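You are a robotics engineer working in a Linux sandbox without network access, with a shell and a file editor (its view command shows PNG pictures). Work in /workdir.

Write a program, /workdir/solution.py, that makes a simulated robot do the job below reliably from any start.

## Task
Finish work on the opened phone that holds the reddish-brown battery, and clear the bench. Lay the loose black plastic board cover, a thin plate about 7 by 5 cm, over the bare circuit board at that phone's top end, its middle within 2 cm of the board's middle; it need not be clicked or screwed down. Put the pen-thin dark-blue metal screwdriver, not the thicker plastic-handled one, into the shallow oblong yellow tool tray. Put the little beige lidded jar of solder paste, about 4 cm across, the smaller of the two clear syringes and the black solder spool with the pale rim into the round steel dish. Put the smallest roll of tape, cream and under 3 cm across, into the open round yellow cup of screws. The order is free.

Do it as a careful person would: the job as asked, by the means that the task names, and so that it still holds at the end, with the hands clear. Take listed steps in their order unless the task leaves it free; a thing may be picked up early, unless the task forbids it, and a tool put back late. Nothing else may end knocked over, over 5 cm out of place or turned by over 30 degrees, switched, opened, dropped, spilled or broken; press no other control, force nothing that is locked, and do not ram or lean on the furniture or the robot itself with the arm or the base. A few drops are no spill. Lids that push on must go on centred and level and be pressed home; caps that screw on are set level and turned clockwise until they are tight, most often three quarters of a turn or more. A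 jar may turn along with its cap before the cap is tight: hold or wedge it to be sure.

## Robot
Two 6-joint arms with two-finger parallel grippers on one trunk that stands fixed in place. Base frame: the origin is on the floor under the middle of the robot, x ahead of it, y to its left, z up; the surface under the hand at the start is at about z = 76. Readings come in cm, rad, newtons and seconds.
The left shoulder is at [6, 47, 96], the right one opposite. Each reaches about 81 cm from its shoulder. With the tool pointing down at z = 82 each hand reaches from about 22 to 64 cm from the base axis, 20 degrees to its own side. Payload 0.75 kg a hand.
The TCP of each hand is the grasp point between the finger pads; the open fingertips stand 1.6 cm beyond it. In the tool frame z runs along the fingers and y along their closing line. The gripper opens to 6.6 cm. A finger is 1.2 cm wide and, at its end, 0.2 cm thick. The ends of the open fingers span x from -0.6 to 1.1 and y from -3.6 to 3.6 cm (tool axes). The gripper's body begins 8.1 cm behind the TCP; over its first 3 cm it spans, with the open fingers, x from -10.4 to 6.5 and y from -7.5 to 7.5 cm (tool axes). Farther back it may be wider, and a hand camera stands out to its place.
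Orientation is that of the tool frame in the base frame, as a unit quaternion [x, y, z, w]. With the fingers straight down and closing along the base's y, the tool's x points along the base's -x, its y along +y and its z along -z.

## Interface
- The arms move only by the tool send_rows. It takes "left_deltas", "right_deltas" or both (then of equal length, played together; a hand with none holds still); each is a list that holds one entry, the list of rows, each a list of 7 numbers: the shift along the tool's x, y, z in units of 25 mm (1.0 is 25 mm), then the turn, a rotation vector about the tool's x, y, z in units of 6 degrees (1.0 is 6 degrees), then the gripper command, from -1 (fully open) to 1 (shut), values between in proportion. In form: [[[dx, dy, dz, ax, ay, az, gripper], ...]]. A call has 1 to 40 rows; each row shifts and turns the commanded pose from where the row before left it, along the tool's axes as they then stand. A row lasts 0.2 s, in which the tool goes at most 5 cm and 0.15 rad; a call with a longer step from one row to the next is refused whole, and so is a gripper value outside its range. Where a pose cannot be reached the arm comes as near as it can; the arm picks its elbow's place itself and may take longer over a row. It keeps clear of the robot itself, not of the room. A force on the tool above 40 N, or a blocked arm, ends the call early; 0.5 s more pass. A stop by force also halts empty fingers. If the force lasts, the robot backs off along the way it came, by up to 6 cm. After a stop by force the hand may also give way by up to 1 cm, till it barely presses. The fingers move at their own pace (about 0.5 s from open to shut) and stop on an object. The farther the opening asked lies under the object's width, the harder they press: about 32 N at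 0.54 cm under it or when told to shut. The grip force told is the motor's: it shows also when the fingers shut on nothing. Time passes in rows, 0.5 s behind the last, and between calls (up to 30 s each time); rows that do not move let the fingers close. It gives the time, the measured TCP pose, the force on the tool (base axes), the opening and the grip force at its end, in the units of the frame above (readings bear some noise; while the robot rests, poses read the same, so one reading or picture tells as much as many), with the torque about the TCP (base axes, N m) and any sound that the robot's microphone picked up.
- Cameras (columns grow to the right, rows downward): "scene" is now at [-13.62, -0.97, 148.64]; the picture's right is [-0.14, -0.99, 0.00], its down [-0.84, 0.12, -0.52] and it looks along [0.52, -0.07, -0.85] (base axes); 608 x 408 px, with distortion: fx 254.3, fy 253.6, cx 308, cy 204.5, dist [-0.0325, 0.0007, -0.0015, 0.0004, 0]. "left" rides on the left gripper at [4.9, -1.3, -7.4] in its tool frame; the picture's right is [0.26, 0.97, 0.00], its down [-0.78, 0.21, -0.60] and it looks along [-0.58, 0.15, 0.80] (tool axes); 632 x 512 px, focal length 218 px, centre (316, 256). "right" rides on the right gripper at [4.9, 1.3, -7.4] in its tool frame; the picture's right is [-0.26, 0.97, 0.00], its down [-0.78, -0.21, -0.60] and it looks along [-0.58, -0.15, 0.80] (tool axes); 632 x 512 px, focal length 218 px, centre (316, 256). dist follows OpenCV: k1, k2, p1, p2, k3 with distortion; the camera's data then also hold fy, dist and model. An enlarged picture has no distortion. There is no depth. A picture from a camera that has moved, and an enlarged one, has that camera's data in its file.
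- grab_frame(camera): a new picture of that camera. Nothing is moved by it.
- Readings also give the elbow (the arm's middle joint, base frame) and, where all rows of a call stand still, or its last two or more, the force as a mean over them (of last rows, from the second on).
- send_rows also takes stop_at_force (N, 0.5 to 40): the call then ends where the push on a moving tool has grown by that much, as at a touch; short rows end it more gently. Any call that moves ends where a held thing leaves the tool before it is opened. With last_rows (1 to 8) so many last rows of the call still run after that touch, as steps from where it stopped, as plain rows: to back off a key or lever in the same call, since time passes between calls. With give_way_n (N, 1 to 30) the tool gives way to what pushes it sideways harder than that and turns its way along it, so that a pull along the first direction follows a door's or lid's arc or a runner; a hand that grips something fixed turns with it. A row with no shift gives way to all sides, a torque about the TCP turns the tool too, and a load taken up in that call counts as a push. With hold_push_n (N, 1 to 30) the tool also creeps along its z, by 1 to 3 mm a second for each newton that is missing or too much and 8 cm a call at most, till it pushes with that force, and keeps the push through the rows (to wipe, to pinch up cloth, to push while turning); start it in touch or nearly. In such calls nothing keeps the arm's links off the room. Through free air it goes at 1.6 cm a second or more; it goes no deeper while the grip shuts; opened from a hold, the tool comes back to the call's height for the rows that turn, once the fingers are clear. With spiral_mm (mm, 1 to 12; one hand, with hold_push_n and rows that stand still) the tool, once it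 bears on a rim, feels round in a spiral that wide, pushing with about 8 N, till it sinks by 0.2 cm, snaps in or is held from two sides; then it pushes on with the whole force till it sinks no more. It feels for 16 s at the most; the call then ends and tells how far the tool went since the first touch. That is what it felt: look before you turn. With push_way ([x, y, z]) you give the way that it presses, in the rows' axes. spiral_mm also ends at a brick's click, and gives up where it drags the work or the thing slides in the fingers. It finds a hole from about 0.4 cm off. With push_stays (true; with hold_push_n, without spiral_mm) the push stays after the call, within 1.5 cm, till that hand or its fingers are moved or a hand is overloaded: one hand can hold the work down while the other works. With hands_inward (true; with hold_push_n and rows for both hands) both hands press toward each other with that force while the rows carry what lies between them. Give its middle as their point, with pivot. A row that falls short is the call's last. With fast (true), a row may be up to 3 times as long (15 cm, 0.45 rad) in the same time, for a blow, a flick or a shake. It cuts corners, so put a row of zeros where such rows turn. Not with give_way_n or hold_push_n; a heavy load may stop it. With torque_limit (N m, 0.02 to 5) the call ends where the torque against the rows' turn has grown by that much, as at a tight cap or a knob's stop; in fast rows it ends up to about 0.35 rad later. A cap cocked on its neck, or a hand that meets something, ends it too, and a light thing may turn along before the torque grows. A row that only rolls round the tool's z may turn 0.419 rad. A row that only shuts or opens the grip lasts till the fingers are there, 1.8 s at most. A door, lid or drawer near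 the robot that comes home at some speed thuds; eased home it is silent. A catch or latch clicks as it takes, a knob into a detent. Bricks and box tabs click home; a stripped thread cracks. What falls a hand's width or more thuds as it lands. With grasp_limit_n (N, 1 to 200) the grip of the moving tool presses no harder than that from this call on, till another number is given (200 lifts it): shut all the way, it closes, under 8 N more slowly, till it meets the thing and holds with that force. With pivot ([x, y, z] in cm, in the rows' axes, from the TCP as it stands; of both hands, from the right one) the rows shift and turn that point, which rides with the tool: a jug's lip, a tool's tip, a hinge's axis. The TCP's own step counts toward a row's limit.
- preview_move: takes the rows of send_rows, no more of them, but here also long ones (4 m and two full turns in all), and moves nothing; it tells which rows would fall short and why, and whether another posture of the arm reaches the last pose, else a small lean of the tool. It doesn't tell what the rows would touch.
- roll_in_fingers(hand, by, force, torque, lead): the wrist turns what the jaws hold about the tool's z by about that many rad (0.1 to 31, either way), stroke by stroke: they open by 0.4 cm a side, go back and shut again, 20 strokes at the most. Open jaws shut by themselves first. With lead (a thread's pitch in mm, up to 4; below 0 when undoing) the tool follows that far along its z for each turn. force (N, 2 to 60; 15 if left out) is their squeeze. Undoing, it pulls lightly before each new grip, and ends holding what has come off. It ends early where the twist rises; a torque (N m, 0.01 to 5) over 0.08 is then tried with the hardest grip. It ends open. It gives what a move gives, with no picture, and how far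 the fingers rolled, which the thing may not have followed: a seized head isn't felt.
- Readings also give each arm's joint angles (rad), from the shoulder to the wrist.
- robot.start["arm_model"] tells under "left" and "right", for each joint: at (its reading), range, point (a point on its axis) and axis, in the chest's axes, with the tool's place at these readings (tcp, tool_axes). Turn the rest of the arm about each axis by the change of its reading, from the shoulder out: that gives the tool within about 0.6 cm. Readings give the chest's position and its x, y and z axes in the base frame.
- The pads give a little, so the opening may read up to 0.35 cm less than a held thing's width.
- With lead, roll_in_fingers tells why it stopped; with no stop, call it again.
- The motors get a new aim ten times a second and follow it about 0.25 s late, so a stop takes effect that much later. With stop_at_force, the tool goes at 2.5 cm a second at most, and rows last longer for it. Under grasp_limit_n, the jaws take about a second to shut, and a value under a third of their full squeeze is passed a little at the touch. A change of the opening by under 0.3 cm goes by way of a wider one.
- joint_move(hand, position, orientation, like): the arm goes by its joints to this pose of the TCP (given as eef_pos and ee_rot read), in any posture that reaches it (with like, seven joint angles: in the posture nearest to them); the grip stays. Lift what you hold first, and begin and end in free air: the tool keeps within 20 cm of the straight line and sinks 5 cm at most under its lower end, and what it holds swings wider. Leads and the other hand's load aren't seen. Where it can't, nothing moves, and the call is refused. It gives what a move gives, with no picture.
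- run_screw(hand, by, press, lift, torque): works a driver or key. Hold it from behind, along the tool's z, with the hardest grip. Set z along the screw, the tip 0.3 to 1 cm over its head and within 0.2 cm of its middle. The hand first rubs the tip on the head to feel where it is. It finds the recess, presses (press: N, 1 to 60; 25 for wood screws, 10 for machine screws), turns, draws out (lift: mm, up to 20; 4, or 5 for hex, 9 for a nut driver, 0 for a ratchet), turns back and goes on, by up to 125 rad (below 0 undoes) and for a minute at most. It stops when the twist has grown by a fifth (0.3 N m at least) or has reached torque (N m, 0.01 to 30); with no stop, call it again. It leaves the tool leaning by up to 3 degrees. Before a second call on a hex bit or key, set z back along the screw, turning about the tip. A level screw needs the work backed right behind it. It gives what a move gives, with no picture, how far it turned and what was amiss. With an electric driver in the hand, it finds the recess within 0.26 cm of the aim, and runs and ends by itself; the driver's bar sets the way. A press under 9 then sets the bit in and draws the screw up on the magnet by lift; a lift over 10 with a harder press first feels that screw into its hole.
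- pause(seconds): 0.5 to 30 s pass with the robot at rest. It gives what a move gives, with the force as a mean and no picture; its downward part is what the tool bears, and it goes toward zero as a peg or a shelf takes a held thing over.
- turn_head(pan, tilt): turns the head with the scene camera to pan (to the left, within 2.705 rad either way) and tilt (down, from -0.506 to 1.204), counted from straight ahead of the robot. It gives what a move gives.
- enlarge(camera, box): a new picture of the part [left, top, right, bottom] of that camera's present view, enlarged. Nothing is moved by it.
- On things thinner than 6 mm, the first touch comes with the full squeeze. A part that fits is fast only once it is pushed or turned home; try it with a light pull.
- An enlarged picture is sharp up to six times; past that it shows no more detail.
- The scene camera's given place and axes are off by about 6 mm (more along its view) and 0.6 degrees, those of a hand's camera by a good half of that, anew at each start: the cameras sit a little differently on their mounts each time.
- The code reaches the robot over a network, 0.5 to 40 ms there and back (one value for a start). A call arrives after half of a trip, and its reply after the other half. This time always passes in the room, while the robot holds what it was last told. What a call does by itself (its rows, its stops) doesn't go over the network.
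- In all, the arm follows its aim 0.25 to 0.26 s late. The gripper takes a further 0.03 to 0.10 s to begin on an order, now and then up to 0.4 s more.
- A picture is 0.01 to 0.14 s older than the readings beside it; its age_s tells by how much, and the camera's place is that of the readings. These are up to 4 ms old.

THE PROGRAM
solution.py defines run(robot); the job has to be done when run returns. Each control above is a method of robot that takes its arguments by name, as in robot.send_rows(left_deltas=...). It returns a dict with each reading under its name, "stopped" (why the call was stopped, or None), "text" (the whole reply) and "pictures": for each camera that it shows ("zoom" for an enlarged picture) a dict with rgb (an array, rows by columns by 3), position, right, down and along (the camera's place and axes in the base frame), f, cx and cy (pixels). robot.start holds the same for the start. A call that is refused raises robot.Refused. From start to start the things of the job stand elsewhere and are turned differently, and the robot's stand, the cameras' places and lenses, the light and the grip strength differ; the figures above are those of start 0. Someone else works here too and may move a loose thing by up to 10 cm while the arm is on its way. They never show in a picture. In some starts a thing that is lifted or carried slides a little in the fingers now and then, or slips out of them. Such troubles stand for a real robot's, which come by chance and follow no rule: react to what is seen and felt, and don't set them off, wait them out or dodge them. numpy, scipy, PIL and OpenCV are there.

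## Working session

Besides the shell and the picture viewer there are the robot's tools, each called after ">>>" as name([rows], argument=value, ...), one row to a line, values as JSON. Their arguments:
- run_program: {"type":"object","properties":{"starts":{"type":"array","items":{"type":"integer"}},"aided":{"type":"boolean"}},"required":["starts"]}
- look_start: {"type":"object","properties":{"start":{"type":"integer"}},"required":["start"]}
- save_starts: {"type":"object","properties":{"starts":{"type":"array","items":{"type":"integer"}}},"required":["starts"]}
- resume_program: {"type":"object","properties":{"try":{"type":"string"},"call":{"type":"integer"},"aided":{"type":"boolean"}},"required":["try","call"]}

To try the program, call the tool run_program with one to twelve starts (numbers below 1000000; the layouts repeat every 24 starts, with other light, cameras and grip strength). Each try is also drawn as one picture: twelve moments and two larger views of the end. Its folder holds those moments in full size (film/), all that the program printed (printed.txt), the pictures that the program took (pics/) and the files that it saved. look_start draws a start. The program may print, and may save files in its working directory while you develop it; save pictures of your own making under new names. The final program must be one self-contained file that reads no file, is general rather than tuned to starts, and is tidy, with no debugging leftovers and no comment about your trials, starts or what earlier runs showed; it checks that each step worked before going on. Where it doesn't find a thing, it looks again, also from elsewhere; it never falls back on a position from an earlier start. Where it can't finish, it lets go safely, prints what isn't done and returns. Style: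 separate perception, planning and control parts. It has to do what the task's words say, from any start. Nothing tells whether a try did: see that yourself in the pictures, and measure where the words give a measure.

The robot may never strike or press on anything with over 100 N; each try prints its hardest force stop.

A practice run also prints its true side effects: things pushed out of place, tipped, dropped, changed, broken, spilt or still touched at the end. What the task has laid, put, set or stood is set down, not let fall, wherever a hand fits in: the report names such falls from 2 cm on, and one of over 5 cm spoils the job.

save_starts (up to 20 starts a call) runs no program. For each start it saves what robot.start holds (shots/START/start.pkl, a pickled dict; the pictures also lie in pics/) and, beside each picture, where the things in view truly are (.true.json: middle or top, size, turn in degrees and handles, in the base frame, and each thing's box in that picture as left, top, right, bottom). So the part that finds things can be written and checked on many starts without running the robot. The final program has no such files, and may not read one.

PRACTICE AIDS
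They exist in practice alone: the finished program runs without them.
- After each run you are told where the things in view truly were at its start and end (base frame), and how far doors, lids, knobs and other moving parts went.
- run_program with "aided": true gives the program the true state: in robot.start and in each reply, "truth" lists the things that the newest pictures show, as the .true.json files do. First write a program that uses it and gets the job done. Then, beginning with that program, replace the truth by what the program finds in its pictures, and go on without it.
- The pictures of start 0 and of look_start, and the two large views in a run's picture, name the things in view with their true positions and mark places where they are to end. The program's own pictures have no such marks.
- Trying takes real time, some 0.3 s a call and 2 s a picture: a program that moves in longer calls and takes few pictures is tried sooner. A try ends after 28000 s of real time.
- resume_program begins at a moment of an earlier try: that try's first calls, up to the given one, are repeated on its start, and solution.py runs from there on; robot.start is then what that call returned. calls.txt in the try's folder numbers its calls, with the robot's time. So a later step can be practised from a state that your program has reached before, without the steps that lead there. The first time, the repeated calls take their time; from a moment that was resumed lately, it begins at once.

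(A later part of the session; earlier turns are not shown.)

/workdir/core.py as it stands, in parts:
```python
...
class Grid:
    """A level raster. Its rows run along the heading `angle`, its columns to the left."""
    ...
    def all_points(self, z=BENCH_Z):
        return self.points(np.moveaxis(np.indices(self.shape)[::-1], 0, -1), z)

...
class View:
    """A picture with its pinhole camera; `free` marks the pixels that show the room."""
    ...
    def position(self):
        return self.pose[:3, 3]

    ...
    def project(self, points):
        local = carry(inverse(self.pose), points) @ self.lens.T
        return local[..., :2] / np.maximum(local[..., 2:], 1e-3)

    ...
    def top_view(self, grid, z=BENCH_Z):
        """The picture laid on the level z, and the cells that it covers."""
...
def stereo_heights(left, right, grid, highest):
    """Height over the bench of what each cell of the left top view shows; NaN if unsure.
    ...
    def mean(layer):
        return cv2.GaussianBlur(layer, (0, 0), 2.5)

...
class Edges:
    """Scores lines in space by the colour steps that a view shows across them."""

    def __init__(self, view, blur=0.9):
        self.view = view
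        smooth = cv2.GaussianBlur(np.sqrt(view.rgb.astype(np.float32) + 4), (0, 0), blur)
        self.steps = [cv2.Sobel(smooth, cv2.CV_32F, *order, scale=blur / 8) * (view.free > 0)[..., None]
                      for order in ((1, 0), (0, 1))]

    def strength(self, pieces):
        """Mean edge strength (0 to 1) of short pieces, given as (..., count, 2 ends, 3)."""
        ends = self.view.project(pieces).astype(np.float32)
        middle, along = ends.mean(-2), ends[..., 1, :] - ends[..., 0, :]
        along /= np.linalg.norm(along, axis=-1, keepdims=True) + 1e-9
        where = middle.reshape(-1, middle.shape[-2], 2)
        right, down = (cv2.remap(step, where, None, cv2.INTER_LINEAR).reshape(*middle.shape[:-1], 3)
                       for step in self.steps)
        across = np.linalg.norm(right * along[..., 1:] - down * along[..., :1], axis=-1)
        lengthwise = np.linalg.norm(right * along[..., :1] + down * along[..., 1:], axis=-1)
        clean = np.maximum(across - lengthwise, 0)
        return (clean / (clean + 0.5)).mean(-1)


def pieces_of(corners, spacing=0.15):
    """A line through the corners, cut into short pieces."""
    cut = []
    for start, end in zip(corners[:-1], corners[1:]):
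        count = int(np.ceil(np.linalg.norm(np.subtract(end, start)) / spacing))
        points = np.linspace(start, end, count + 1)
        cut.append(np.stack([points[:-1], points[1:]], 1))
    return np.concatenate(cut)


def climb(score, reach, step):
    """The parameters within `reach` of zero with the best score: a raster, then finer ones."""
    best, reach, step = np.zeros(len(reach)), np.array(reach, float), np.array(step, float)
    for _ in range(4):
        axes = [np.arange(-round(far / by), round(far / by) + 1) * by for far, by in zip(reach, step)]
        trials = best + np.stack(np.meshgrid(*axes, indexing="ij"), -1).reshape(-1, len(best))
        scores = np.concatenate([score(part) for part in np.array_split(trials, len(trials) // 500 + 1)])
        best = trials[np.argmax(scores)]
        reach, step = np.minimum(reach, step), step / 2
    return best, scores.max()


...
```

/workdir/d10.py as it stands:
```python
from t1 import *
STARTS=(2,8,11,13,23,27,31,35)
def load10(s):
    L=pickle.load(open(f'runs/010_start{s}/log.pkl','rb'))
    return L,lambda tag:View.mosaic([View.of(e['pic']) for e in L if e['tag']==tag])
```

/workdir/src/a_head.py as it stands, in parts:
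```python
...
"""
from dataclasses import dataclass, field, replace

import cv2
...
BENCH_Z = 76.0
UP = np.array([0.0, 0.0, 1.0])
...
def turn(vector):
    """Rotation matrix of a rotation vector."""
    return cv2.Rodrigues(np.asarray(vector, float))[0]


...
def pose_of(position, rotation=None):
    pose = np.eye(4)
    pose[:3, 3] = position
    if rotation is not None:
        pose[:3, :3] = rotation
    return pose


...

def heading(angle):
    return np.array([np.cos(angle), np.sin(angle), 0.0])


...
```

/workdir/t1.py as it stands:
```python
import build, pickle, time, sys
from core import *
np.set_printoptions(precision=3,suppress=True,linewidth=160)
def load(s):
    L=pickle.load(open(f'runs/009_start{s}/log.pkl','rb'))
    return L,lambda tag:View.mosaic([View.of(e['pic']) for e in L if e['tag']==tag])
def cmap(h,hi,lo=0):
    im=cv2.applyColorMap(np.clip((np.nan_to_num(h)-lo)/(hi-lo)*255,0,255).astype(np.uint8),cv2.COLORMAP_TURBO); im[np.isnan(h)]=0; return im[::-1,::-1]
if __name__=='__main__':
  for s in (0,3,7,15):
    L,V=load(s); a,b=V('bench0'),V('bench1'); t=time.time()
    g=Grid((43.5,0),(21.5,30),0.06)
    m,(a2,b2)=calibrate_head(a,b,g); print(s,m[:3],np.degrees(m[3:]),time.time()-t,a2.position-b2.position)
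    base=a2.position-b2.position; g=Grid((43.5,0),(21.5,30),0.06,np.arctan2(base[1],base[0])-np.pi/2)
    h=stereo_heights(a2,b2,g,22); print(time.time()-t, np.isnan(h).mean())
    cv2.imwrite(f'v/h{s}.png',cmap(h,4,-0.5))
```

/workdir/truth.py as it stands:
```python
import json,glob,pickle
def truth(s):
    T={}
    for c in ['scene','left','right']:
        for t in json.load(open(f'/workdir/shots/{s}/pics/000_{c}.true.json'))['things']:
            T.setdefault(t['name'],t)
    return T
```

View /workdir/v/a.png

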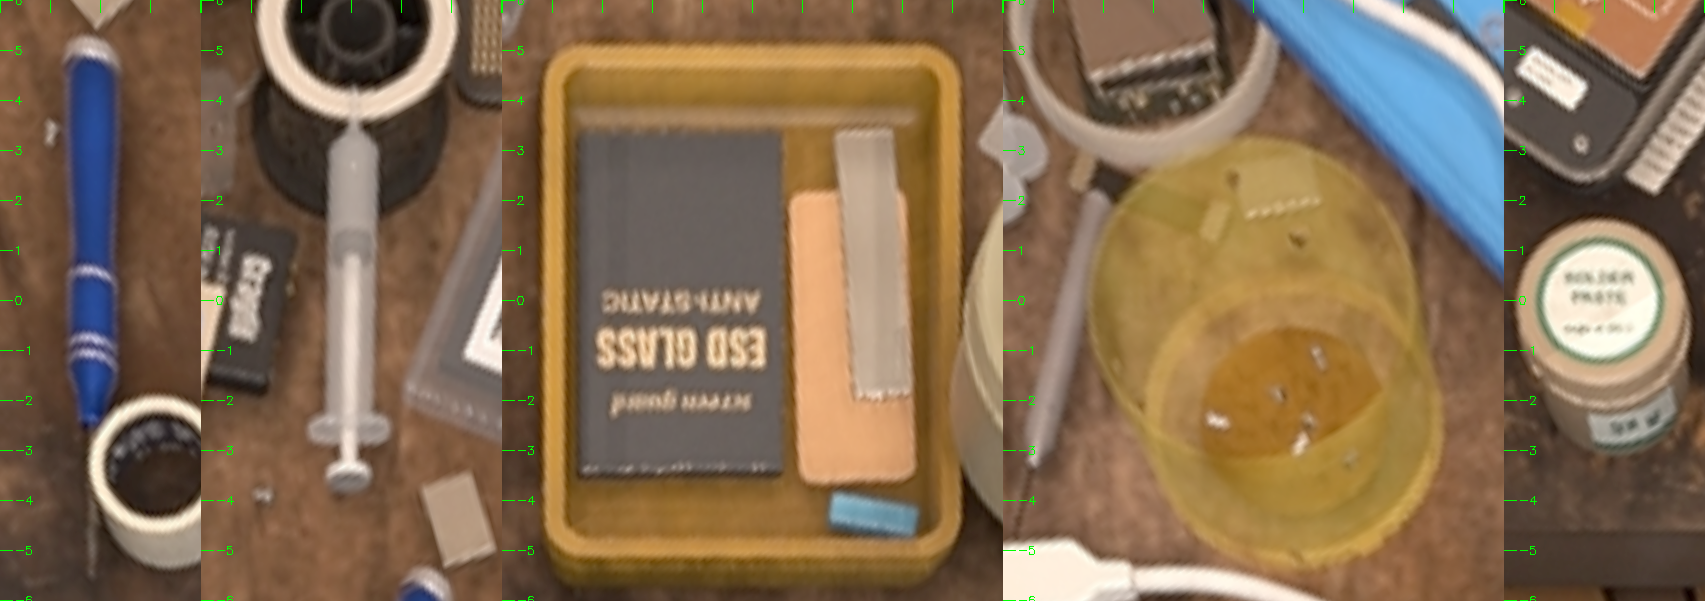

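```bash
cd /workdir && python3 - <<'E'
from truth import truth
T=truth(3); print(T['small syringe']); print(T['neckband earphones']); T=truth(8); print(T['5000 mAh phone battery'],T['lid'])
E
mv src/d_hand.py src/f_hand.py
cat > src/c_edges.py <<'E'
# ======================================================================================
# Perception: colours and edges
# ======================================================================================

# The darker third of the bench's wood, in the light that all colours below are given for.
WOOD = np.array([72.0, 54.0, 37.0])


def darker_third(top_view):
    rgb, seen = top_view
    return np.maximum(np.percentile(rgb[seen], 30, axis=0), 1)


def shade_and_hue(rgb):
    red, green, blue = np.moveaxis(np.log(np.asarray(rgb, np.float32) + 10), -1, 0)
    return np.stack([(red + green + blue) / 3, red - green, blue - green], -1)


@dataclass(frozen=True)
class Colour:
    """A colour, with how far its brightness and its hue may stray (as log ratios)."""
    rgb: tuple
    shade_spread: float
    hue_spread: float

    def likeness(self, shades, gain):
        """How well (0 to 1) pixels fit, in a camera whose channels have that gain and clip."""
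        off = shades - shade_and_hue(np.minimum(gain * self.rgb, 255))
        off /= np.float32([self.shade_spread, self.hue_spread, self.hue_spread])
        return 1 / (1 + np.sum(off * off, -1) ** 2)


class Edges:
    """Scores lines in space by the colour steps that a view shows across them."""

    def __init__(self, view, blur=0.9):
        self.view = view
        smooth = cv2.GaussianBlur(np.sqrt(view.rgb.astype(np.float32) + 4), (0, 0), blur)
        free = (view.free > 0)[..., None]
        self.steps = [cv2.Sobel(smooth, cv2.CV_32F, *order, scale=blur / 8) * free
                      for order in ((1, 0), (0, 1))]

    def strength(self, pieces):
        """Mean edge strength (0 to 1) of short pieces, given as (trials, count, 2 ends, 3)."""
        ends = self.view.project(pieces).astype(np.float32)
        middle, along = ends.mean(-2), ends[..., 1, :] - ends[..., 0, :]
        along /= np.linalg.norm(along, axis=-1, keepdims=True) + 1e-9
        right, down = (cv2.remap(step, middle, None, cv2.INTER_LINEAR) for step in self.steps)
        across = np.linalg.norm(right * along[..., 1:] - down * along[..., :1], axis=-1)
        lengthwise = np.linalg.norm(right * along[..., :1] + down * along[..., 1:], axis=-1)
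        clean = np.maximum(across - lengthwise, 0)
        return (clean / (clean + 0.5)).mean(-1)


def pieces_of(corners, spacing=0.25):
    """A line through the corners, cut into short pieces."""
    cut = []
    for start, end in zip(corners[:-1], corners[1:]):
        count = int(np.ceil(np.linalg.norm(np.subtract(end, start)) / spacing))
        points = np.linspace(start, end, count + 1)
        cut.append(np.stack([points[:-1], points[1:]], 1))
    return np.concatenate(cut)


def climb(score, reach, step, rounds=4):
    """The parameters within `reach` of zero with the best score: a raster, then finer ones."""
    best, reach, step = np.zeros(len(reach)), np.array(reach, float), np.array(step, float)
    for _ in range(rounds):
        axes = [np.arange(-count, count + 1) * by for count, by in zip(np.rint(reach / step), step)]
        trials = best + np.stack(np.meshgrid(*axes, indexing="ij"), -1).reshape(-1, len(best))
        parts = np.array_split(trials, len(trials) // 500 + 1)
        scores = np.concatenate([score(part) for part in parts])
        best = trials[np.argmax(scores)]
        reach, step = np.minimum(reach, step / 2), step / 2
    return best, scores.max()


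E
cat > src/d_kinds.py <<'E'
# ======================================================================================
# Perception: what the things look like
# ======================================================================================

CHARCOAL = Colour((64, 57, 53), 0.45, 0.11)
BLACK = Colour((32, 26, 22), 0.75, 0.35)
DARK = Colour((52, 48, 44), 0.65, 0.25)
GREY = Colour((165, 148, 138), 0.45, 0.12)
STEEL = Colour((165, 152, 140), 0.55, 0.13)
CREAM = Colour((225, 200, 172), 0.42, 0.16)
WHITE = Colour((245, 230, 205), 0.35, 0.16)
BEIGE = Colour((180, 150, 115), 0.35, 0.15)
GREEN = Colour((130, 150, 118), 0.45, 0.16)
RED_BROWN = Colour((172, 106, 70), 0.3, 0.16)
DARK_BLUE = Colour((24, 46, 112), 0.5, 0.4)
YELLOW = Colour((178, 120, 45), 0.4, 0.22)
OLIVE = Colour((146, 108, 42), 0.4, 0.22)


def ring(inner, outer):
    return lambda x, y: (np.hypot(x, y) >= inner) & (np.hypot(x, y) <= outer)


def bars(back, front, inner, outer):
    """The area from `back` to `front` along x that lies `inner` to `outer` off the x axis."""
    return lambda x, y: (x >= back) & (x <= front) & (np.abs(y) >= inner) & (np.abs(y) <= outer)


def border(half_length, half_width, breadth):
    return lambda x, y: np.abs(np.maximum(np.abs(x) - half_length, np.abs(y) - half_width)
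                               + breadth / 2) <= breadth / 2


def circle(radius, z):
    angles = np.linspace(0, 2 * np.pi, int(24 + 8 * radius))
    return pieces_of([radius * heading(angle) + z * UP for angle in angles], 1.0)


def oblong(back, front, half_width, z, corner=0.3):
    return pieces_of([(x, y, z) for x, y in [
        (back + corner, half_width), (front - corner, half_width), (front, half_width - corner),
        (front, corner - half_width), (front - corner, -half_width), (back + corner, -half_width),
        (back, corner - half_width), (back, half_width - corner), (back + corner, half_width)]], 0.4)


def profile(*corners):
    """Both flanks of a rod, from (x, radius) corners."""
    flank = pieces_of([(x, radius, 0) for x, radius in corners], 0.2)
    return np.concatenate([flank, flank * [1, -1, 1]])


@dataclass(frozen=True, eq=False)
class Kind:
    """A kind of thing in its own frame: x along it, z up from its underside or a rod's axis."""
    name: str
    face: float              # height of the face that shows from above
    paint: tuple             # (area, colour, weight); under 0 where the face lacks the colour
    lines: tuple             # the edges that show
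    period: float = 0.0      # the least turn that leaves it the same; 0 if it is round
    radius: float = 0.0      # of a rod that lies on its side; 0 for all else
    least: float = 0.2       # the lowest score of a true sighting

    @cached_property
    def outline(self):
        return np.concatenate(self.lines)

    @cached_property
    def reach(self):
        return np.linalg.norm(self.outline[..., :2], axis=-1).max()


COVER = Kind(
    "board cover", 0.2, period=np.pi,
    paint=((bars(-3.3, 3.3, 0, 2.3), CHARCOAL, 1), (border(3.4, 2.4, 0.5), CHARCOAL, 1),
           (border(4.1, 3.1, 0.4), CHARCOAL, -0.4)),
    lines=(oblong(-3.45, 3.45, 2.47, 0.2),))
SCREWDRIVER = Kind(
    "screwdriver", 0.0, period=2 * np.pi, radius=0.5,
    paint=((bars(0.9, 4.6, 0, 0.3), DARK_BLUE, 1), (bars(-2.2, 0.3, 0, 0.25), DARK_BLUE, 1),
           (bars(-2.5, 5.0, 0.8, 1.2), DARK_BLUE, -1), (bars(5.0, 5.8, 0, 0.4), DARK_BLUE, -0.5),
           (bars(-3.8, -2.8, 0, 0.4), DARK_BLUE, -0.5), (bars(-1.1, -0.8, 0, 0.4), DARK_BLUE, -0.2)),
    lines=(profile((5.3, 0), (5.0, 0.48), (3.0, 0.48), (0.9, 0.38), (0.4, 0.45), (-1.4, 0.47),
                   (-2.0, 0.25), (-2.5, 0.2), (-2.5, 0)), profile((4.82, 0), (4.8, 0.4))))
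SYRINGE = Kind(
    "small syringe", 0.0, period=2 * np.pi, radius=0.5,
    paint=((bars(-2.0, 0.3, 0.2, 0.4), GREY, 1), (bars(0.9, 2.3, 0, 0.35), GREY, 1),
           (bars(-1.6, 2.3, 0.7, 1.0), GREY, -1), (bars(-2.3, -1.9, 0.5, 0.75), GREY, 0.5),
           (bars(-3.3, -2.6, 0.6, 1.0), GREY, -0.5), (bars(-1.8, 0.3, 0, 0.1), WHITE, 0.5)),
    lines=(profile((3.3, 0.1), (2.8, 0.12), (2.4, 0.48), (-1.85, 0.48), (-1.9, 0.82), (-2.25, 0.82),
                   (-2.3, 0.15), (-2.6, 0.15), (-2.65, 0.42), (-2.95, 0.35), (-3.05, 0)),))
TAPE = Kind(
    "small tape roll", 1.1,
    paint=((ring(1.1, 1.32), CREAM, 1), (ring(0, 0.95), CREAM, -1), (ring(1.6, 1.9), CREAM, -0.3)),
    lines=(circle(1.33, 1.1), circle(1.08, 1.1)))
SPOOL = Kind(
    "solder spool", 2.3,
    paint=((ring(1.52, 1.9), CREAM, 1), (ring(0, 1.35), BLACK, 1)),
    lines=(circle(1.95, 2.3), circle(1.48, 2.3)))
JAR = Kind(
    "solder paste jar", 2.9,
    paint=((ring(0, 1.05), WHITE, 1), (ring(1.13, 1.27), GREEN, 0.5), (ring(1.37, 1.58), BEIGE, 1)),
    lines=(circle(1.62, 2.85), circle(1.3, 2.9), circle(1.13, 2.9)))
PHONE = Kind(
    "opened phone", 0.7, period=2 * np.pi,
    paint=((bars(-5.4, -3.7, 0, 2.9), RED_BROWN, 1), (bars(1.3, 2.3, 0, 2.9), RED_BROWN, 1),
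           (bars(-2.9, 0.4, 0, 2.2), WHITE, 0.5), (bars(3.0, 7.6, 0, 3.2), DARK, 1),
           (bars(-7.7, -6.0, 0, 3.2), DARK, 1)),
    lines=(oblong(-8.15, 8.15, 3.75, 0.75, 0.6), oblong(-5.65, 2.45, 3.15, 0.7, 0.1)))
TRAY = Kind(
    "tool tray", 1.4, period=np.pi,
    paint=((border(5.1, 4.1, 0.45), YELLOW, 1), (border(6.2, 5.2, 0.5), YELLOW, -0.5)),
    lines=(oblong(-5.1, 5.1, 4.13, 1.4, 0.45), oblong(-4.78, 4.78, 3.78, 1.4)))
DISH = Kind(
    "steel dish", 3.5,
    paint=((ring(0, 4.8), STEEL, 1), (ring(4.0, 4.8), STEEL, 1), (ring(5.3, 6.0), STEEL, -1)),
    lines=(circle(5.0, 3.5),))
CUP = Kind(
    "screw cup", 3.4,
    paint=((ring(0, 3.1), OLIVE, 1), (ring(2.4, 3.1), OLIVE, 1), (ring(3.6, 4.2), OLIVE, -1)),
    lines=(circle(3.25, 3.4), circle(2.95, 0.0)))


E
cat > src/e_find.py <<'E'
# ======================================================================================
# Perception: finding things
# ======================================================================================

@dataclass(frozen=True, eq=False)
class Thing:
    """A thing where it was seen."""
    kind: Kind
    position: np.ndarray
    yaw: float
    pitch: float = 0.0
    score: float = 0.0

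    @property
    def pose(self):
        return pose_of(self.position, turn(self.yaw * UP) @ turn([0, -self.pitch, 0]))

    def changed(self, change):
        """The thing shifted by change[:3], turned by change[3] and pitched up by change[4]."""
        return replace(self, position=self.position + change[:3], yaw=self.yaw + change[3],
                       pitch=self.pitch + change[4])

    def outlines(self, changes, eye):
        """The thing's edges, as they show from the eye, after each of the changes."""
        positions = self.position + changes[:, :3]
        yaws, pitches = self.yaw + changes[:, 3], self.pitch + changes[:, 4]
        along = np.column_stack([np.cos(yaws) * np.cos(pitches), np.sin(yaws) * np.cos(pitches),
                                 np.sin(pitches)])
        across = unit(np.cross(eye - positions if self.kind.radius else UP, along))
        axes = np.stack([along, across, np.cross(along, across)], 1)
        corners = self.kind.outline.reshape(-1, 3) @ axes + positions[:, None]
        return corners.reshape(len(changes), -1, 2, 3)


class Finder:
    """Finds things in views of one moment: by colour in the first view, then by edges in all.

    Two views tell how high a thing lies. With one view, the level of what it lies on is given.
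    """

    def __init__(self, views, gain, centre, half_size):
        self.views, self.gain = views, gain
        self.edges = [Edges(view) for view in views]
        self.centre, self.half_size = centre, half_size

    def find(self, kind, level=BENCH_Z):
        """The best sighting of that kind of thing, or None."""
        sightings = [self.fit(thing) for thing in self.by_colour(kind, level)]
        best = max(sightings, key=lambda thing: thing.score, default=None)
        self.info = sightings
        return best if best is not None and best.score >= kind.least else None

    def by_colour(self, kind, level):
        """The few places and turns at which the first view has the kind's colours."""
        grid = Grid(self.centre, self.half_size, 0.07 + 0.015 * kind.reach)
        height = level + kind.radius + kind.face
        rgb, seen = self.views[0].top_view(grid, height)
        shades = shade_and_hue(rgb)
        likeness = {colour: np.where(seen, colour.likeness(shades, self.gain), 0.3).astype(np.float32)
                    for _, colour, _ in kind.paint}
        offsets = Grid((0, 0), [kind.reach + 1.2] * 2, grid.step).all_points(0.0)
        best, turns = np.full(grid.shape, -np.inf, np.float32), np.zeros(grid.shape)
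        for yaw in np.arange(0, kind.period or 0.1, np.radians(10)):
            x, y = offsets @ heading(yaw), offsets @ heading(yaw + np.pi / 2)
            fit = 0
            for area, colour, weight in kind.paint:
                inside = area(x, y).astype(np.float32)
                part = cv2.filter2D(likeness[colour], -1, inside / inside.sum(),
                                    borderType=cv2.BORDER_CONSTANT)
                fit = fit + abs(weight) * np.log(0.03 + (part if weight > 0 else 1 - part))
            turns[fit > best] = yaw
            best = np.maximum(best, fit)
        best = np.exp(best / sum(abs(weight) for _, _, weight in kind.paint))
        peaks = best == cv2.dilate(best, np.ones((2 * int(1.0 / grid.step) + 1,) * 2, np.uint8))
        rows, columns = np.nonzero(peaks & (best > max(0.3, 0.65 * best.max())))
        order = np.argsort(-best[rows, columns])[:5]
        return [Thing(kind, grid.points((column, row), height - kind.face), turns[row, column],
                      score=best[row, column]) for row, column in zip(rows[order], columns[order])]

    def fit(self, rough):
        """A sighting by colour, set on its edges; its score is then by colour and edges both."""
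        thing = self.snap(rough, 0.3 + 0.15 * min(rough.kind.reach, 5.0))
        if len(self.views) > 1:
            thing = self.snap(self.lift(thing), 0.15)
        self.last = (rough.score, thing.score)
        return replace(thing, score=thing.score * rough.score)

    def strength(self, thing, changes, count):
        return np.mean([edges.strength(thing.outlines(changes, edges.view.position))
                        for edges in self.edges[:count]], axis=0)

    def snap(self, thing, reach):
        """The thing, moved on its level by up to `reach` onto the first view's edges."""
        def score(trials):
            return self.strength(thing, np.insert(trials, [2, 3], 0, axis=1), 1)

        twist = 0.1 if thing.kind.period else 0.0
        best, _ = climb(score, [reach, reach, twist], [0.12, 0.12, 0.2 / thing.kind.reach])
        thing = thing.changed(np.insert(best, [2, 3], 0))
        return replace(thing, score=self.strength(thing, np.zeros((1, 5)), 2)[0])

    def lift(self, thing):
        """The thing at the height along the first line of sight, and the pitch, that both views show."""
        sight = thing.position + thing.kind.face * UP - self.views[0].position
        along = heading(thing.yaw)

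        def changes(trials):
            shifts = (trials[:, :1] + 1.0) * sight / sight[2] + trials[:, 1:2] * along
            across = sight @ heading(thing.yaw + np.pi / 2) / sight[2]
            turns = np.arcsin(np.clip(across * np.tan(trials[:, 2]), -1, 1))
            return np.column_stack([shifts, turns, trials[:, 2]])

        slide, pitch = (0.6, 0.4) if thing.kind.radius else (0, 0)
        best, _ = climb(lambda trials: self.strength(thing, changes(trials), 2),
                        [1.5, slide, pitch], [0.5, 0.15, 0.08])
        return thing.changed(changes(best[None])[0])


E
python3 - <<'E'
import re
s=open('/workdir/src/a_head.py').read()
s=s.replace("from dataclasses import dataclass, field, replace\n","from dataclasses import dataclass, replace\nfrom functools import cached_property\n")
s=s.replace("def heading(angle):","def unit(vectors):\n    return vectors / np.linalg.norm(vectors, axis=-1, keepdims=True)\n\n\ndef heading(angle):")
open('/workdir/src/a_head.py','w').write(s)
E
cat > t13.py <<'E'
from d10 import *
from truth import truth
P=pickle.load(open('v/pairs.pkl','rb'))
KINDS=dict(cover=COVER,driver=SCREWDRIVER,syr=SYRINGE,tape=TAPE,spool=SPOOL,jar=JAR,phone=PHONE,tray=TRAY,dish=DISH,cup=CUP)
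sel=sys.argv[1:] or list(KINDS)
F={}
for s in P:
    V=[View(*v) for v in P[s]]
    F[s]=Finder(V,darker_third(V[0].top_view(Grid((44,0),(20,28),0.2)))/WOOD,(43,0),(21,30))
for n in sel:
    k=KINDS[n]; print(n); 
    for s in P:
        off=truth(s)['board cover']['centre'][1]-4; t=time.time(); f=F[s]
        c=f.by_colour(k,76.); r=sorted([(f.fit(x),f.last) for x in c],key=lambda a:-a[0].score)
        if not r: print('  ',s,'none'); continue
        b=r[0][0]
        print('  ',s,(b.position-[0,off,76]).round(2),round(np.degrees(b.yaw),1),round(np.degrees(b.pitch)),'c/e %.2f %.2f'%r[0][1],'=%.2f'%b.score,'|',' '.join('%.2f(%.2f)@%d,%d'%(x.score,l[0],x.position[0],x.position[1]-off) for x,l in r[1:3]),'%.1fs'%(time.time()-t))
E
python3 t13.py
```

```text
{'name': 'small syringe', 'centre': [50.7, -9.7, 77.5], 'size': [1.7, 5.6, 0.9], 'yaw': -88.0, 'tilt': 19, 'foot_top_z': [76.2, 78.9], 'box': [377, 168, 383, 186]}
{'name': 'neckband earphones', 'centre': [34.2, 20.7, 118.6], 'corners': [[36.8, 20.0, 120.0], [33.1, 21.0, 121.8], [33.1, 21.0, 121.8], [36.8, 20.0, 120.0]], 'top_z': 126.8, 'box': [225, 6, 250, 130]}
{'name': '5000 mAh phone battery', 'centre': [37.5, 6.7, 76.7], 'size': [6.4, 8.1, 0.4], 'yaw': -125.0, 'tilt': 0, 'foot_top_z': [76.4, 76.9], 'box': [291, 235, 319, 260]} {'name': 'lid', 'centre': [26.5, 7.0, 78.5], 'size': [3.5, 3.5, 0.9], 'yaw': -90.0, 'tilt': 0, 'foot_top_z': [78.1, 79.0], 'box': [296, 268, 306, 279]}
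cover
   0 [29.31  4.2  -0.25] 90.4 0 c/e 0.95 0.62 =0.59 | 0.42(0.69)@41,-6 1.3s
   3 [29.8   3.61  0.19] 89.6 0 c/e 0.92 0.61 =0.56 | 0.44(0.68)@41,-7 1.3s
   7 [29.86  3.76  0.12] 90.0 0 c/e 0.67 0.70 =0.47 | 0.43(0.74)@43,7 0.41(0.73)@42,-7 2.1s
   15 [29.27  3.63 -0.19] 90.0 0 c/e 0.93 0.64 =0.59 | 0.40(0.66)@41,-7 1.5s
   2 [28.8   4.04 -0.5 ] 90.7 0 c/e 0.92 0.61 =0.57 | 0.41(0.65)@40,-6 1.6s
   8 [29.24  3.76 -0.38] 90.0 0 c/e 0.96 0.61 =0.59 | 0.45(0.69)@40,-7 1.5s
   11 [28.96  3.22 -0.31] 89.6 0 c/e 0.93 0.64 =0.60 | 0.43(0.68)@40,-7 1.4s
   13 [28.73  4.08 -0.5 ] 90.7 0 c/e 0.93 0.61 =0.57 | 0.44(0.69)@40,-6 1.3s
   23 [29.54  3.46  0.06] 89.6 0 c/e 0.96 0.62 =0.59 | 0.44(0.70)@41,-7 1.3s
   27 [29.25  4.14 -0.38] 90.7 0 c/e 0.97 0.61 =0.59 | 0.44(0.68)@41,-6 1.3s
   31 [29.19  4.02 -0.25] 90.0 0 c/e 0.95 0.62 =0.58 | 0.44(0.69)@41,-6 1.6s
   35 [29.23  3.57 -0.31] 90.0 0 c/e 0.95 0.63 =0.60 | 0.43(0.68)@40,-7 1.5s
driver
   0 [39.46  0.51  0.62] 337.8 -1 c/e 0.94 0.66 =0.62 | 0.50(0.86)@42,0 0.36(0.62)@54,24 6.0s
   3 [40.41 -0.21  0.56] 337.5 1 c/e 0.91 0.66 =0.61 | 0.49(0.84)@43,-1 4.9s
   7 [40.41 -0.07  0.56] 337.2 1 c/e 0.89 0.71 =0.64 | 0.53(0.83)@43,-1 4.4s
   15 [39.58 -0.15  0.44] 337.2 -1 c/e 0.94 0.68 =0.64 | 0.51(0.87)@42,-1 4.6s
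   2 [38.66  0.4   0.56] 338.1 -1 c/e 0.92 0.66 =0.61 | 0.50(0.84)@41,0 4.9s
   8 [39.29  0.07  0.56] 337.7 -1 c/e 0.93 0.65 =0.60 | 0.49(0.85)@42,-1 0.37(0.63)@54,23 7.2s
   11 [38.72 -0.55  0.81] 337.0 0 c/e 0.92 0.69 =0.63 | 0.53(0.86)@41,-1 4.7s
   13 [38.64  0.52  0.44] 337.6 0 c/e 0.94 0.67 =0.63 | 0.51(0.86)@41,0 5.3s
   23 [39.99 -0.39  0.56] 337.3 0 c/e 0.93 0.66 =0.61 | 0.50(0.86)@42,-1 0.36(0.61)@55,23 5.5s
   27 [39.43  0.53  0.5 ] 337.6 -1 c/e 0.93 0.65 =0.61 | 0.49(0.85)@42,0 0.37(0.62)@54,24 5.8s
   31 [39.49  0.33  0.38] 337.6 0 c/e 0.92 0.65 =0.60 | 0.49(0.84)@42,0 4.5s
   35 [39.31 -0.21  0.56] 337.3 -1 c/e 0.93 0.67 =0.62 | 0.51(0.86)@42,-1 0.37(0.63)@54,23 5.2s
syr
   0 [49.07  0.56  1.25] 1.9 18 c/e 0.99 0.67 =0.67 | 0.49(0.81)@49,0 0.32(0.79)@50,-17 5.5s
   3 [50.1  -0.23  1.31] 2.5 19 c/e 0.93 0.65 =0.60 | 0.49(0.81)@50,0 0.39(0.86)@49,29 6.0s
   7 [50.06 -0.08  1.38] 2.4 21 c/e 1.01 0.65 =0.66 | 0.56(0.99)@50,0 0.32(0.93)@61,26 5.5s
   15 [49.24 -0.19  1.06] 1.6 18 c/e 0.99 0.71 =0.70 | 0.37(0.86)@47,29 0.32(0.81)@49,-18 5.9s
   2 [48.28  0.44  1.12] 1.9 15 c/e 0.99 0.69 =0.69 | 0.30(0.76)@49,-17 0.24(0.74)@37,-25 5.4s
   8 [48.92  0.05  1.19] 1.1 17 c/e 0.96 0.65 =0.63 | 0.49(0.80)@49,0 0.43(0.81)@38,4 4.6s
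   11 [48.58 -0.73  1.19] 1.2 18 c/e 0.99 0.73 =0.72 | 0.53(0.83)@49,0 0.39(0.89)@47,28 5.9s
   13 [48.3   0.53  1.06] 1.9 16 c/e 0.97 0.69 =0.67 | 0.48(0.77)@48,0 0.36(0.77)@50,-2 6.1s
   23 [50.02 -0.51  0.88] 1.8 20 c/e 0.99 0.67 =0.67 | 0.51(0.82)@50,0 0.38(0.86)@49,29 6.2s
   27 [49.03  0.58  1.19] 1.7 18 c/e 0.98 0.65 =0.64 | 0.48(0.81)@49,0 0.46(0.82)@37,5 5.2s
   31 [49.07  0.35  1.12] 1.6 17 c/e 0.91 0.65 =0.59 | 0.38(0.84)@48,29 0.32(0.79)@48,31 5.5s
   35 [49.1  -0.27  1.  ] 1.5 17 c/e 0.99 0.69 =0.68 | 0.50(0.82)@49,0 0.40(0.90)@47,29 5.6s
tape
   0 [35.53  0.6  -0.06] 0.0 0 c/e 0.98 0.88 =0.86 | 0.33(0.71)@52,28 0.32(0.73)@34,22 0.3s
   3 [36.27 -0.09  0.12] 0.0 0 c/e 0.98 0.86 =0.84 | 0.31(0.73)@35,21 0.28(0.72)@34,18 0.3s
   7 [36.42  0.02  0.06] 0.0 0 c/e 0.95 0.75 =0.72 | 0.32(0.76)@52,27 0.24(0.75)@32,20 0.4s
   15 [35.4  -0.02  0.12] 0.0 0 c/e 0.98 0.88 =0.87 | 0.36(0.74)@52,27 0.32(0.74)@34,21 0.4s
   2 [34.86  0.47 -0.12] 0.0 0 c/e 0.98 0.87 =0.86 | 0.46(0.70)@52,0 0.29(0.71)@33,21 0.3s
   8 [35.32  0.16  0.  ] 0.0 0 c/e 0.99 0.89 =0.88 | 0.30(0.70)@34,21 0.27(0.73)@48,4 0.3s
   11 [35.02 -0.46  0.  ] 0.0 0 c/e 0.98 0.88 =0.87 | 0.36(0.74)@51,26 0.31(0.72)@33,21 0.3s
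   13 [34.78  0.53 -0.12] 0.0 0 c/e 1.00 0.88 =0.88 | 0.34(0.72)@51,27 0.32(0.74)@33,21 0.3s
   23 [35.87 -0.25  0.12] 0.0 0 c/e 0.99 0.87 =0.86 | 0.34(0.72)@52,27 0.31(0.72)@34,21 0.3s
   27 [35.44  0.6  -0.06] 0.0 0 c/e 0.93 0.87 =0.82 | 0.26(0.75)@49,4 0.24(0.70)@58,8 0.3s
   31 [35.36  0.44  0.06] 0.0 0 c/e 1.00 0.87 =0.87 | 0.31(0.73)@34,22 0.27(0.72)@33,19 0.3s
   35 [35.15 -0.09  0.25] 0.0 0 c/e 0.99 0.88 =0.87 | 0.34(0.71)@51,27 0.32(0.72)@34,21 0.3s
spool
   0 [53.99  0.65 -0.25] 0.0 0 c/e 0.92 0.89 =0.81 |  0.2s
   3 [54.97 -0.14 -0.06] 0.0 0 c/e 0.98 0.88 =0.86 |  0.2s
   7 [55.06 -0.01 -0.12] 0.0 0 c/e 0.95 0.82 =0.77 | 0.15(0.64)@51,-16 0.15(0.71)@52,-21 0.3s
   15 [54.13 -0.12 -0.38] 0.0 0 c/e 0.88 0.89 =0.79 |  0.2s
   2 [53.07  0.55 -0.31] 0.0 0 c/e 0.86 0.88 =0.76 |  0.2s
   8 [53.88  0.13 -0.38] 0.0 0 c/e 0.92 0.89 =0.82 |  0.1s
   11 [53.47 -0.7  -0.31] 0.0 0 c/e 0.91 0.90 =0.82 |  0.1s
   13 [53.08  0.63 -0.38] 0.0 0 c/e 0.91 0.89 =0.81 |  0.1s
   23 [54.55 -0.39 -0.12] 0.0 0 c/e 0.92 0.88 =0.82 |  0.1s
   27 [53.88  0.69 -0.25] 0.0 0 c/e 0.96 0.88 =0.85 | 0.17(0.64)@51,35 0.2s
   31 [53.98  0.44 -0.38] 0.0 0 c/e 0.91 0.89 =0.81 |  0.2s
   35 [53.84 -0.18 -0.31] 0.0 0 c/e 0.93 0.89 =0.83 |  0.2s
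jar
   0 [25.74 12.13  0.  ] 0.0 0 c/e 0.90 0.75 =0.67 |  0.2s
   3 [26.33 11.63  0.31] 0.0 0 c/e 0.95 0.73 =0.69 |  0.2s
   7 [28.93 -9.31 -0.94] 0.0 0 c/e 1.03 0.08 =0.08 | 0.08(1.03)@28,-9 0.08(1.03)@28,-8 0.4s
   15 [25.74 11.57  0.12] 0.0 0 c/e 0.86 0.77 =0.66 |  0.3s
   2 [25.13 11.84 -0.06] 0.0 0 c/e 0.90 0.76 =0.68 |  0.2s
   8 [25.6  11.68  0.06] 0.0 0 c/e 0.90 0.76 =0.69 |  0.3s
   11 [25.49 11.14  0.  ] 0.0 0 c/e 0.85 0.79 =0.67 |  0.2s
   13 [25.05 11.9  -0.06] 0.0 0 c/e 0.88 0.78 =0.69 |  0.2s
   23 [26.07 11.46  0.25] 0.0 0 c/e 0.93 0.73 =0.68 |  0.2s
   27 [25.53 12.06  0.12] 0.0 0 c/e 0.89 0.75 =0.67 |  0.2s
   31 [25.63 11.95  0.06] 0.0 0 c/e 0.95 0.75 =0.71 |  0.2s
   35 [25.68 11.5   0.  ] 0.0 0 c/e 0.90 0.77 =0.70 |  0.2s
phone
   0 [37.96 10.72 -0.31] 324.9 0 c/e 0.82 0.69 =0.56 | 0.39(0.69)@35,12 3.0s
   3 [38.92 10.23 -0.06] 324.6 0 c/e 0.81 0.68 =0.55 | 0.40(0.70)@36,12 3.3s
   7 [38.75 10.41  0.06] 324.6 0 c/e 0.89 0.67 =0.60 | 0.45(0.82)@36,12 0.14(0.68)@39,-17 4.2s
   15 [38.22 10.27 -0.38] 324.6 0 c/e 0.82 0.69 =0.57 | 0.39(0.69)@35,11 2.0s
   2 [37.23 10.48 -0.38] 324.9 0 c/e 0.78 0.65 =0.50 | 0.37(0.65)@34,12 3.1s
   8 [37.95 10.2  -0.5 ] 324.9 0 c/e 0.82 0.67 =0.54 | 0.39(0.69)@35,12 2.6s
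   11 [37.76  9.55 -0.5 ] 324.1 0 c/e 0.83 0.69 =0.57 | 0.40(0.70)@35,11 2.0s
   13 [37.2  10.5  -0.31] 325.2 0 c/e 0.82 0.66 =0.54 | 0.40(0.70)@34,12 2.4s
   23 [38.33 10.1   0.19] 324.4 0 c/e 0.82 0.69 =0.56 | 0.39(0.69)@35,11 2.5s
   27 [37.97 10.75 -0.44] 325.1 0 c/e 0.78 0.65 =0.51 | 0.36(0.67)@35,12 2.6s
   31 [37.97 10.5  -0.44] 324.9 0 c/e 0.81 0.68 =0.55 | 0.39(0.69)@35,12 3.3s
   35 [37.91 10.   -0.38] 324.4 0 c/e 0.84 0.69 =0.58 | 0.40(0.71)@35,11 3.0s
tray
   0 [40.97 -8.26 -0.25] 0.0 0 c/e 0.81 0.70 =0.57 |  0.8s
   3 [41.28 -8.96  0.5 ] -0.2 0 c/e 0.85 0.69 =0.58 | 0.18(0.55)@41,-5 1.8s
   7 [41.33 -8.84  0.44] -0.5 0 c/e 0.78 0.58 =0.45 | 0.17(0.64)@42,24 0.16(0.64)@30,30 3.6s
   15 [40.78 -8.93 -0.12] -0.7 0 c/e 0.85 0.71 =0.60 |  1.0s
   2 [40.23 -8.26 -0.19] -0.2 0 c/e 0.81 0.66 =0.53 |  1.0s
   8 [40.74 -8.72 -0.25] -0.5 0 c/e 0.83 0.71 =0.59 |  0.9s
   11 [40.51 -9.42 -0.5 ] -1.1 0 c/e 0.78 0.72 =0.56 | 0.14(0.52)@39,25 1.9s
   13 [39.79 -8.19  0.  ] 0.2 0 c/e 0.85 0.63 =0.54 |  1.0s
   23 [40.9  -9.13  0.38] -0.9 0 c/e 0.81 0.69 =0.56 | 0.18(0.53)@41,-5 1.9s
   27 [40.78 -8.23 -0.12] 0.0 0 c/e 0.84 0.70 =0.59 |  1.2s
   31 [40.82 -8.45 -0.25] -0.2 0 c/e 0.82 0.71 =0.58 |  1.1s
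   35 [40.76 -8.99 -0.31] -0.7 0 c/e 0.78 0.72 =0.56 |  1.1s
dish
   0 [27.35 -5.88 -0.56] 0.0 0 c/e 0.93 0.77 =0.71 | 0.20(0.62)@56,12 0.16(0.61)@37,-20 0.3s
   3 [27.   -5.8   0.19] 0.0 0 c/e 0.85 0.75 =0.64 | 0.21(0.63)@57,12 0.20(0.58)@58,8 0.4s
   7 [27.02 -7.84  0.12] 0.0 0 c/e 1.00 0.72 =0.73 | 0.15(0.74)@41,-17 0.14(0.74)@39,-21 0.3s
   15 [27.24 -5.82 -0.5 ] 0.0 0 c/e 0.93 0.82 =0.77 | 0.16(0.62)@37,-21 0.12(0.64)@42,-19 0.2s
   2 [26.93 -5.58 -0.94] 0.0 0 c/e 0.93 0.75 =0.70 | 0.13(0.65)@41,-18 0.2s
   8 [27.77 -6.22 -0.75] 0.0 0 c/e 0.89 0.73 =0.65 | 0.18(0.61)@57,12 0.15(0.58)@38,-21 0.3s
   11 [27.92 -8.12 -0.81] 0.0 0 c/e 0.90 0.78 =0.70 | 0.20(0.61)@55,10 0.18(0.60)@40,-24 0.3s
   13 [26.37 -8.2  -0.94] 0.0 0 c/e 0.86 0.71 =0.62 | 0.20(0.58)@55,12 0.16(0.57)@38,-22 0.4s
   23 [27.33 -9.02 -0.06] 0.0 0 c/e 0.93 0.76 =0.71 | 0.20(0.63)@58,10 0.13(0.65)@43,-19 0.2s
   27 [26.67 -5.25 -0.62] 0.0 0 c/e 0.91 0.76 =0.69 | 0.19(0.63)@56,12 0.15(0.60)@46,-15 0.3s
   31 [26.64 -7.55 -0.62] 0.0 0 c/e 0.86 0.73 =0.63 | 0.20(0.63)@56,12 0.15(0.60)@38,-21 0.4s
   35 [28.11 -7.76 -0.56] 0.0 0 c/e 0.92 0.77 =0.71 | 0.21(0.62)@56,10 0.15(0.61)@37,-21 0.3s
cup
   0 [40.26 23.62  0.  ] 0.0 0 c/e 0.73 0.35 =0.26 | 0.15(0.79)@39,23 0.2s
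   3 [40.26 23.13  1.12] 0.0 0 c/e 0.73 0.34 =0.25 | 0.19(0.80)@40,23 0.2s
   7 [41.04 23.39  0.31] 0.0 0 c/e 0.74 0.25 =0.18 | 0.13(0.50)@56,-1 0.13(0.73)@40,23 0.4s
   15 [40.44 22.98 -0.06] 0.0 0 c/e 0.75 0.38 =0.28 | 0.17(0.79)@38,22 0.2s
   2 [39.66 23.42 -0.5 ] 0.0 0 c/e 0.75 0.37 =0.27 | 0.18(0.80)@38,22 0.2s
   8 [38.62 21.86  0.12] 0.0 0 c/e 0.77 0.21 =0.16 |  0.1s
   11 [38.96 22.03  0.25] 0.0 0 c/e 0.79 0.23 =0.18 |  0.1s
   13 [38.19 23.06  0.19] 0.0 0 c/e 0.78 0.23 =0.18 |  0.1s
   23 [40.52 22.94  0.5 ] 0.0 0 c/e 0.72 0.36 =0.25 | 0.18(0.79)@39,22 0.2s
   27 [39.76 23.61  0.31] 0.0 0 c/e 0.71 0.36 =0.26 | 0.19(0.79)@38,23 0.2s
   31 [38.62 23.1   0.75] 0.0 0 c/e 0.78 0.23 =0.18 |  0.1s
   35 [38.91 22.46  0.5 ] 0.0 0 c/e 0.79 0.23 =0.18 |  0.1s
```

```bash
cd /workdir && cat > t14.py <<'E'
from d10 import *
P=pickle.load(open('v/pairs.pkl','rb')); ims=[]
for s in (2,3,7,13):
    a,b=[View(*v) for v in P[s]]
    base=a.position-b.position; g=Grid((43.5,0),(21.5,30),0.06,np.arctan2(base[1],base[0])-np.pi/2)
    h=stereo_heights(a,b,g,22); ims.append(cv2.resize(cmap(h,1.6,-0.8),None,fx=.75,fy=.75,interpolation=cv2.INTER_NEAREST))
cv2.imwrite('v/a.png',np.vstack([np.hstack(ims[:2]),np.hstack(ims[2:])]))
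E
python3 t14.py
```

```text
(no output)
```

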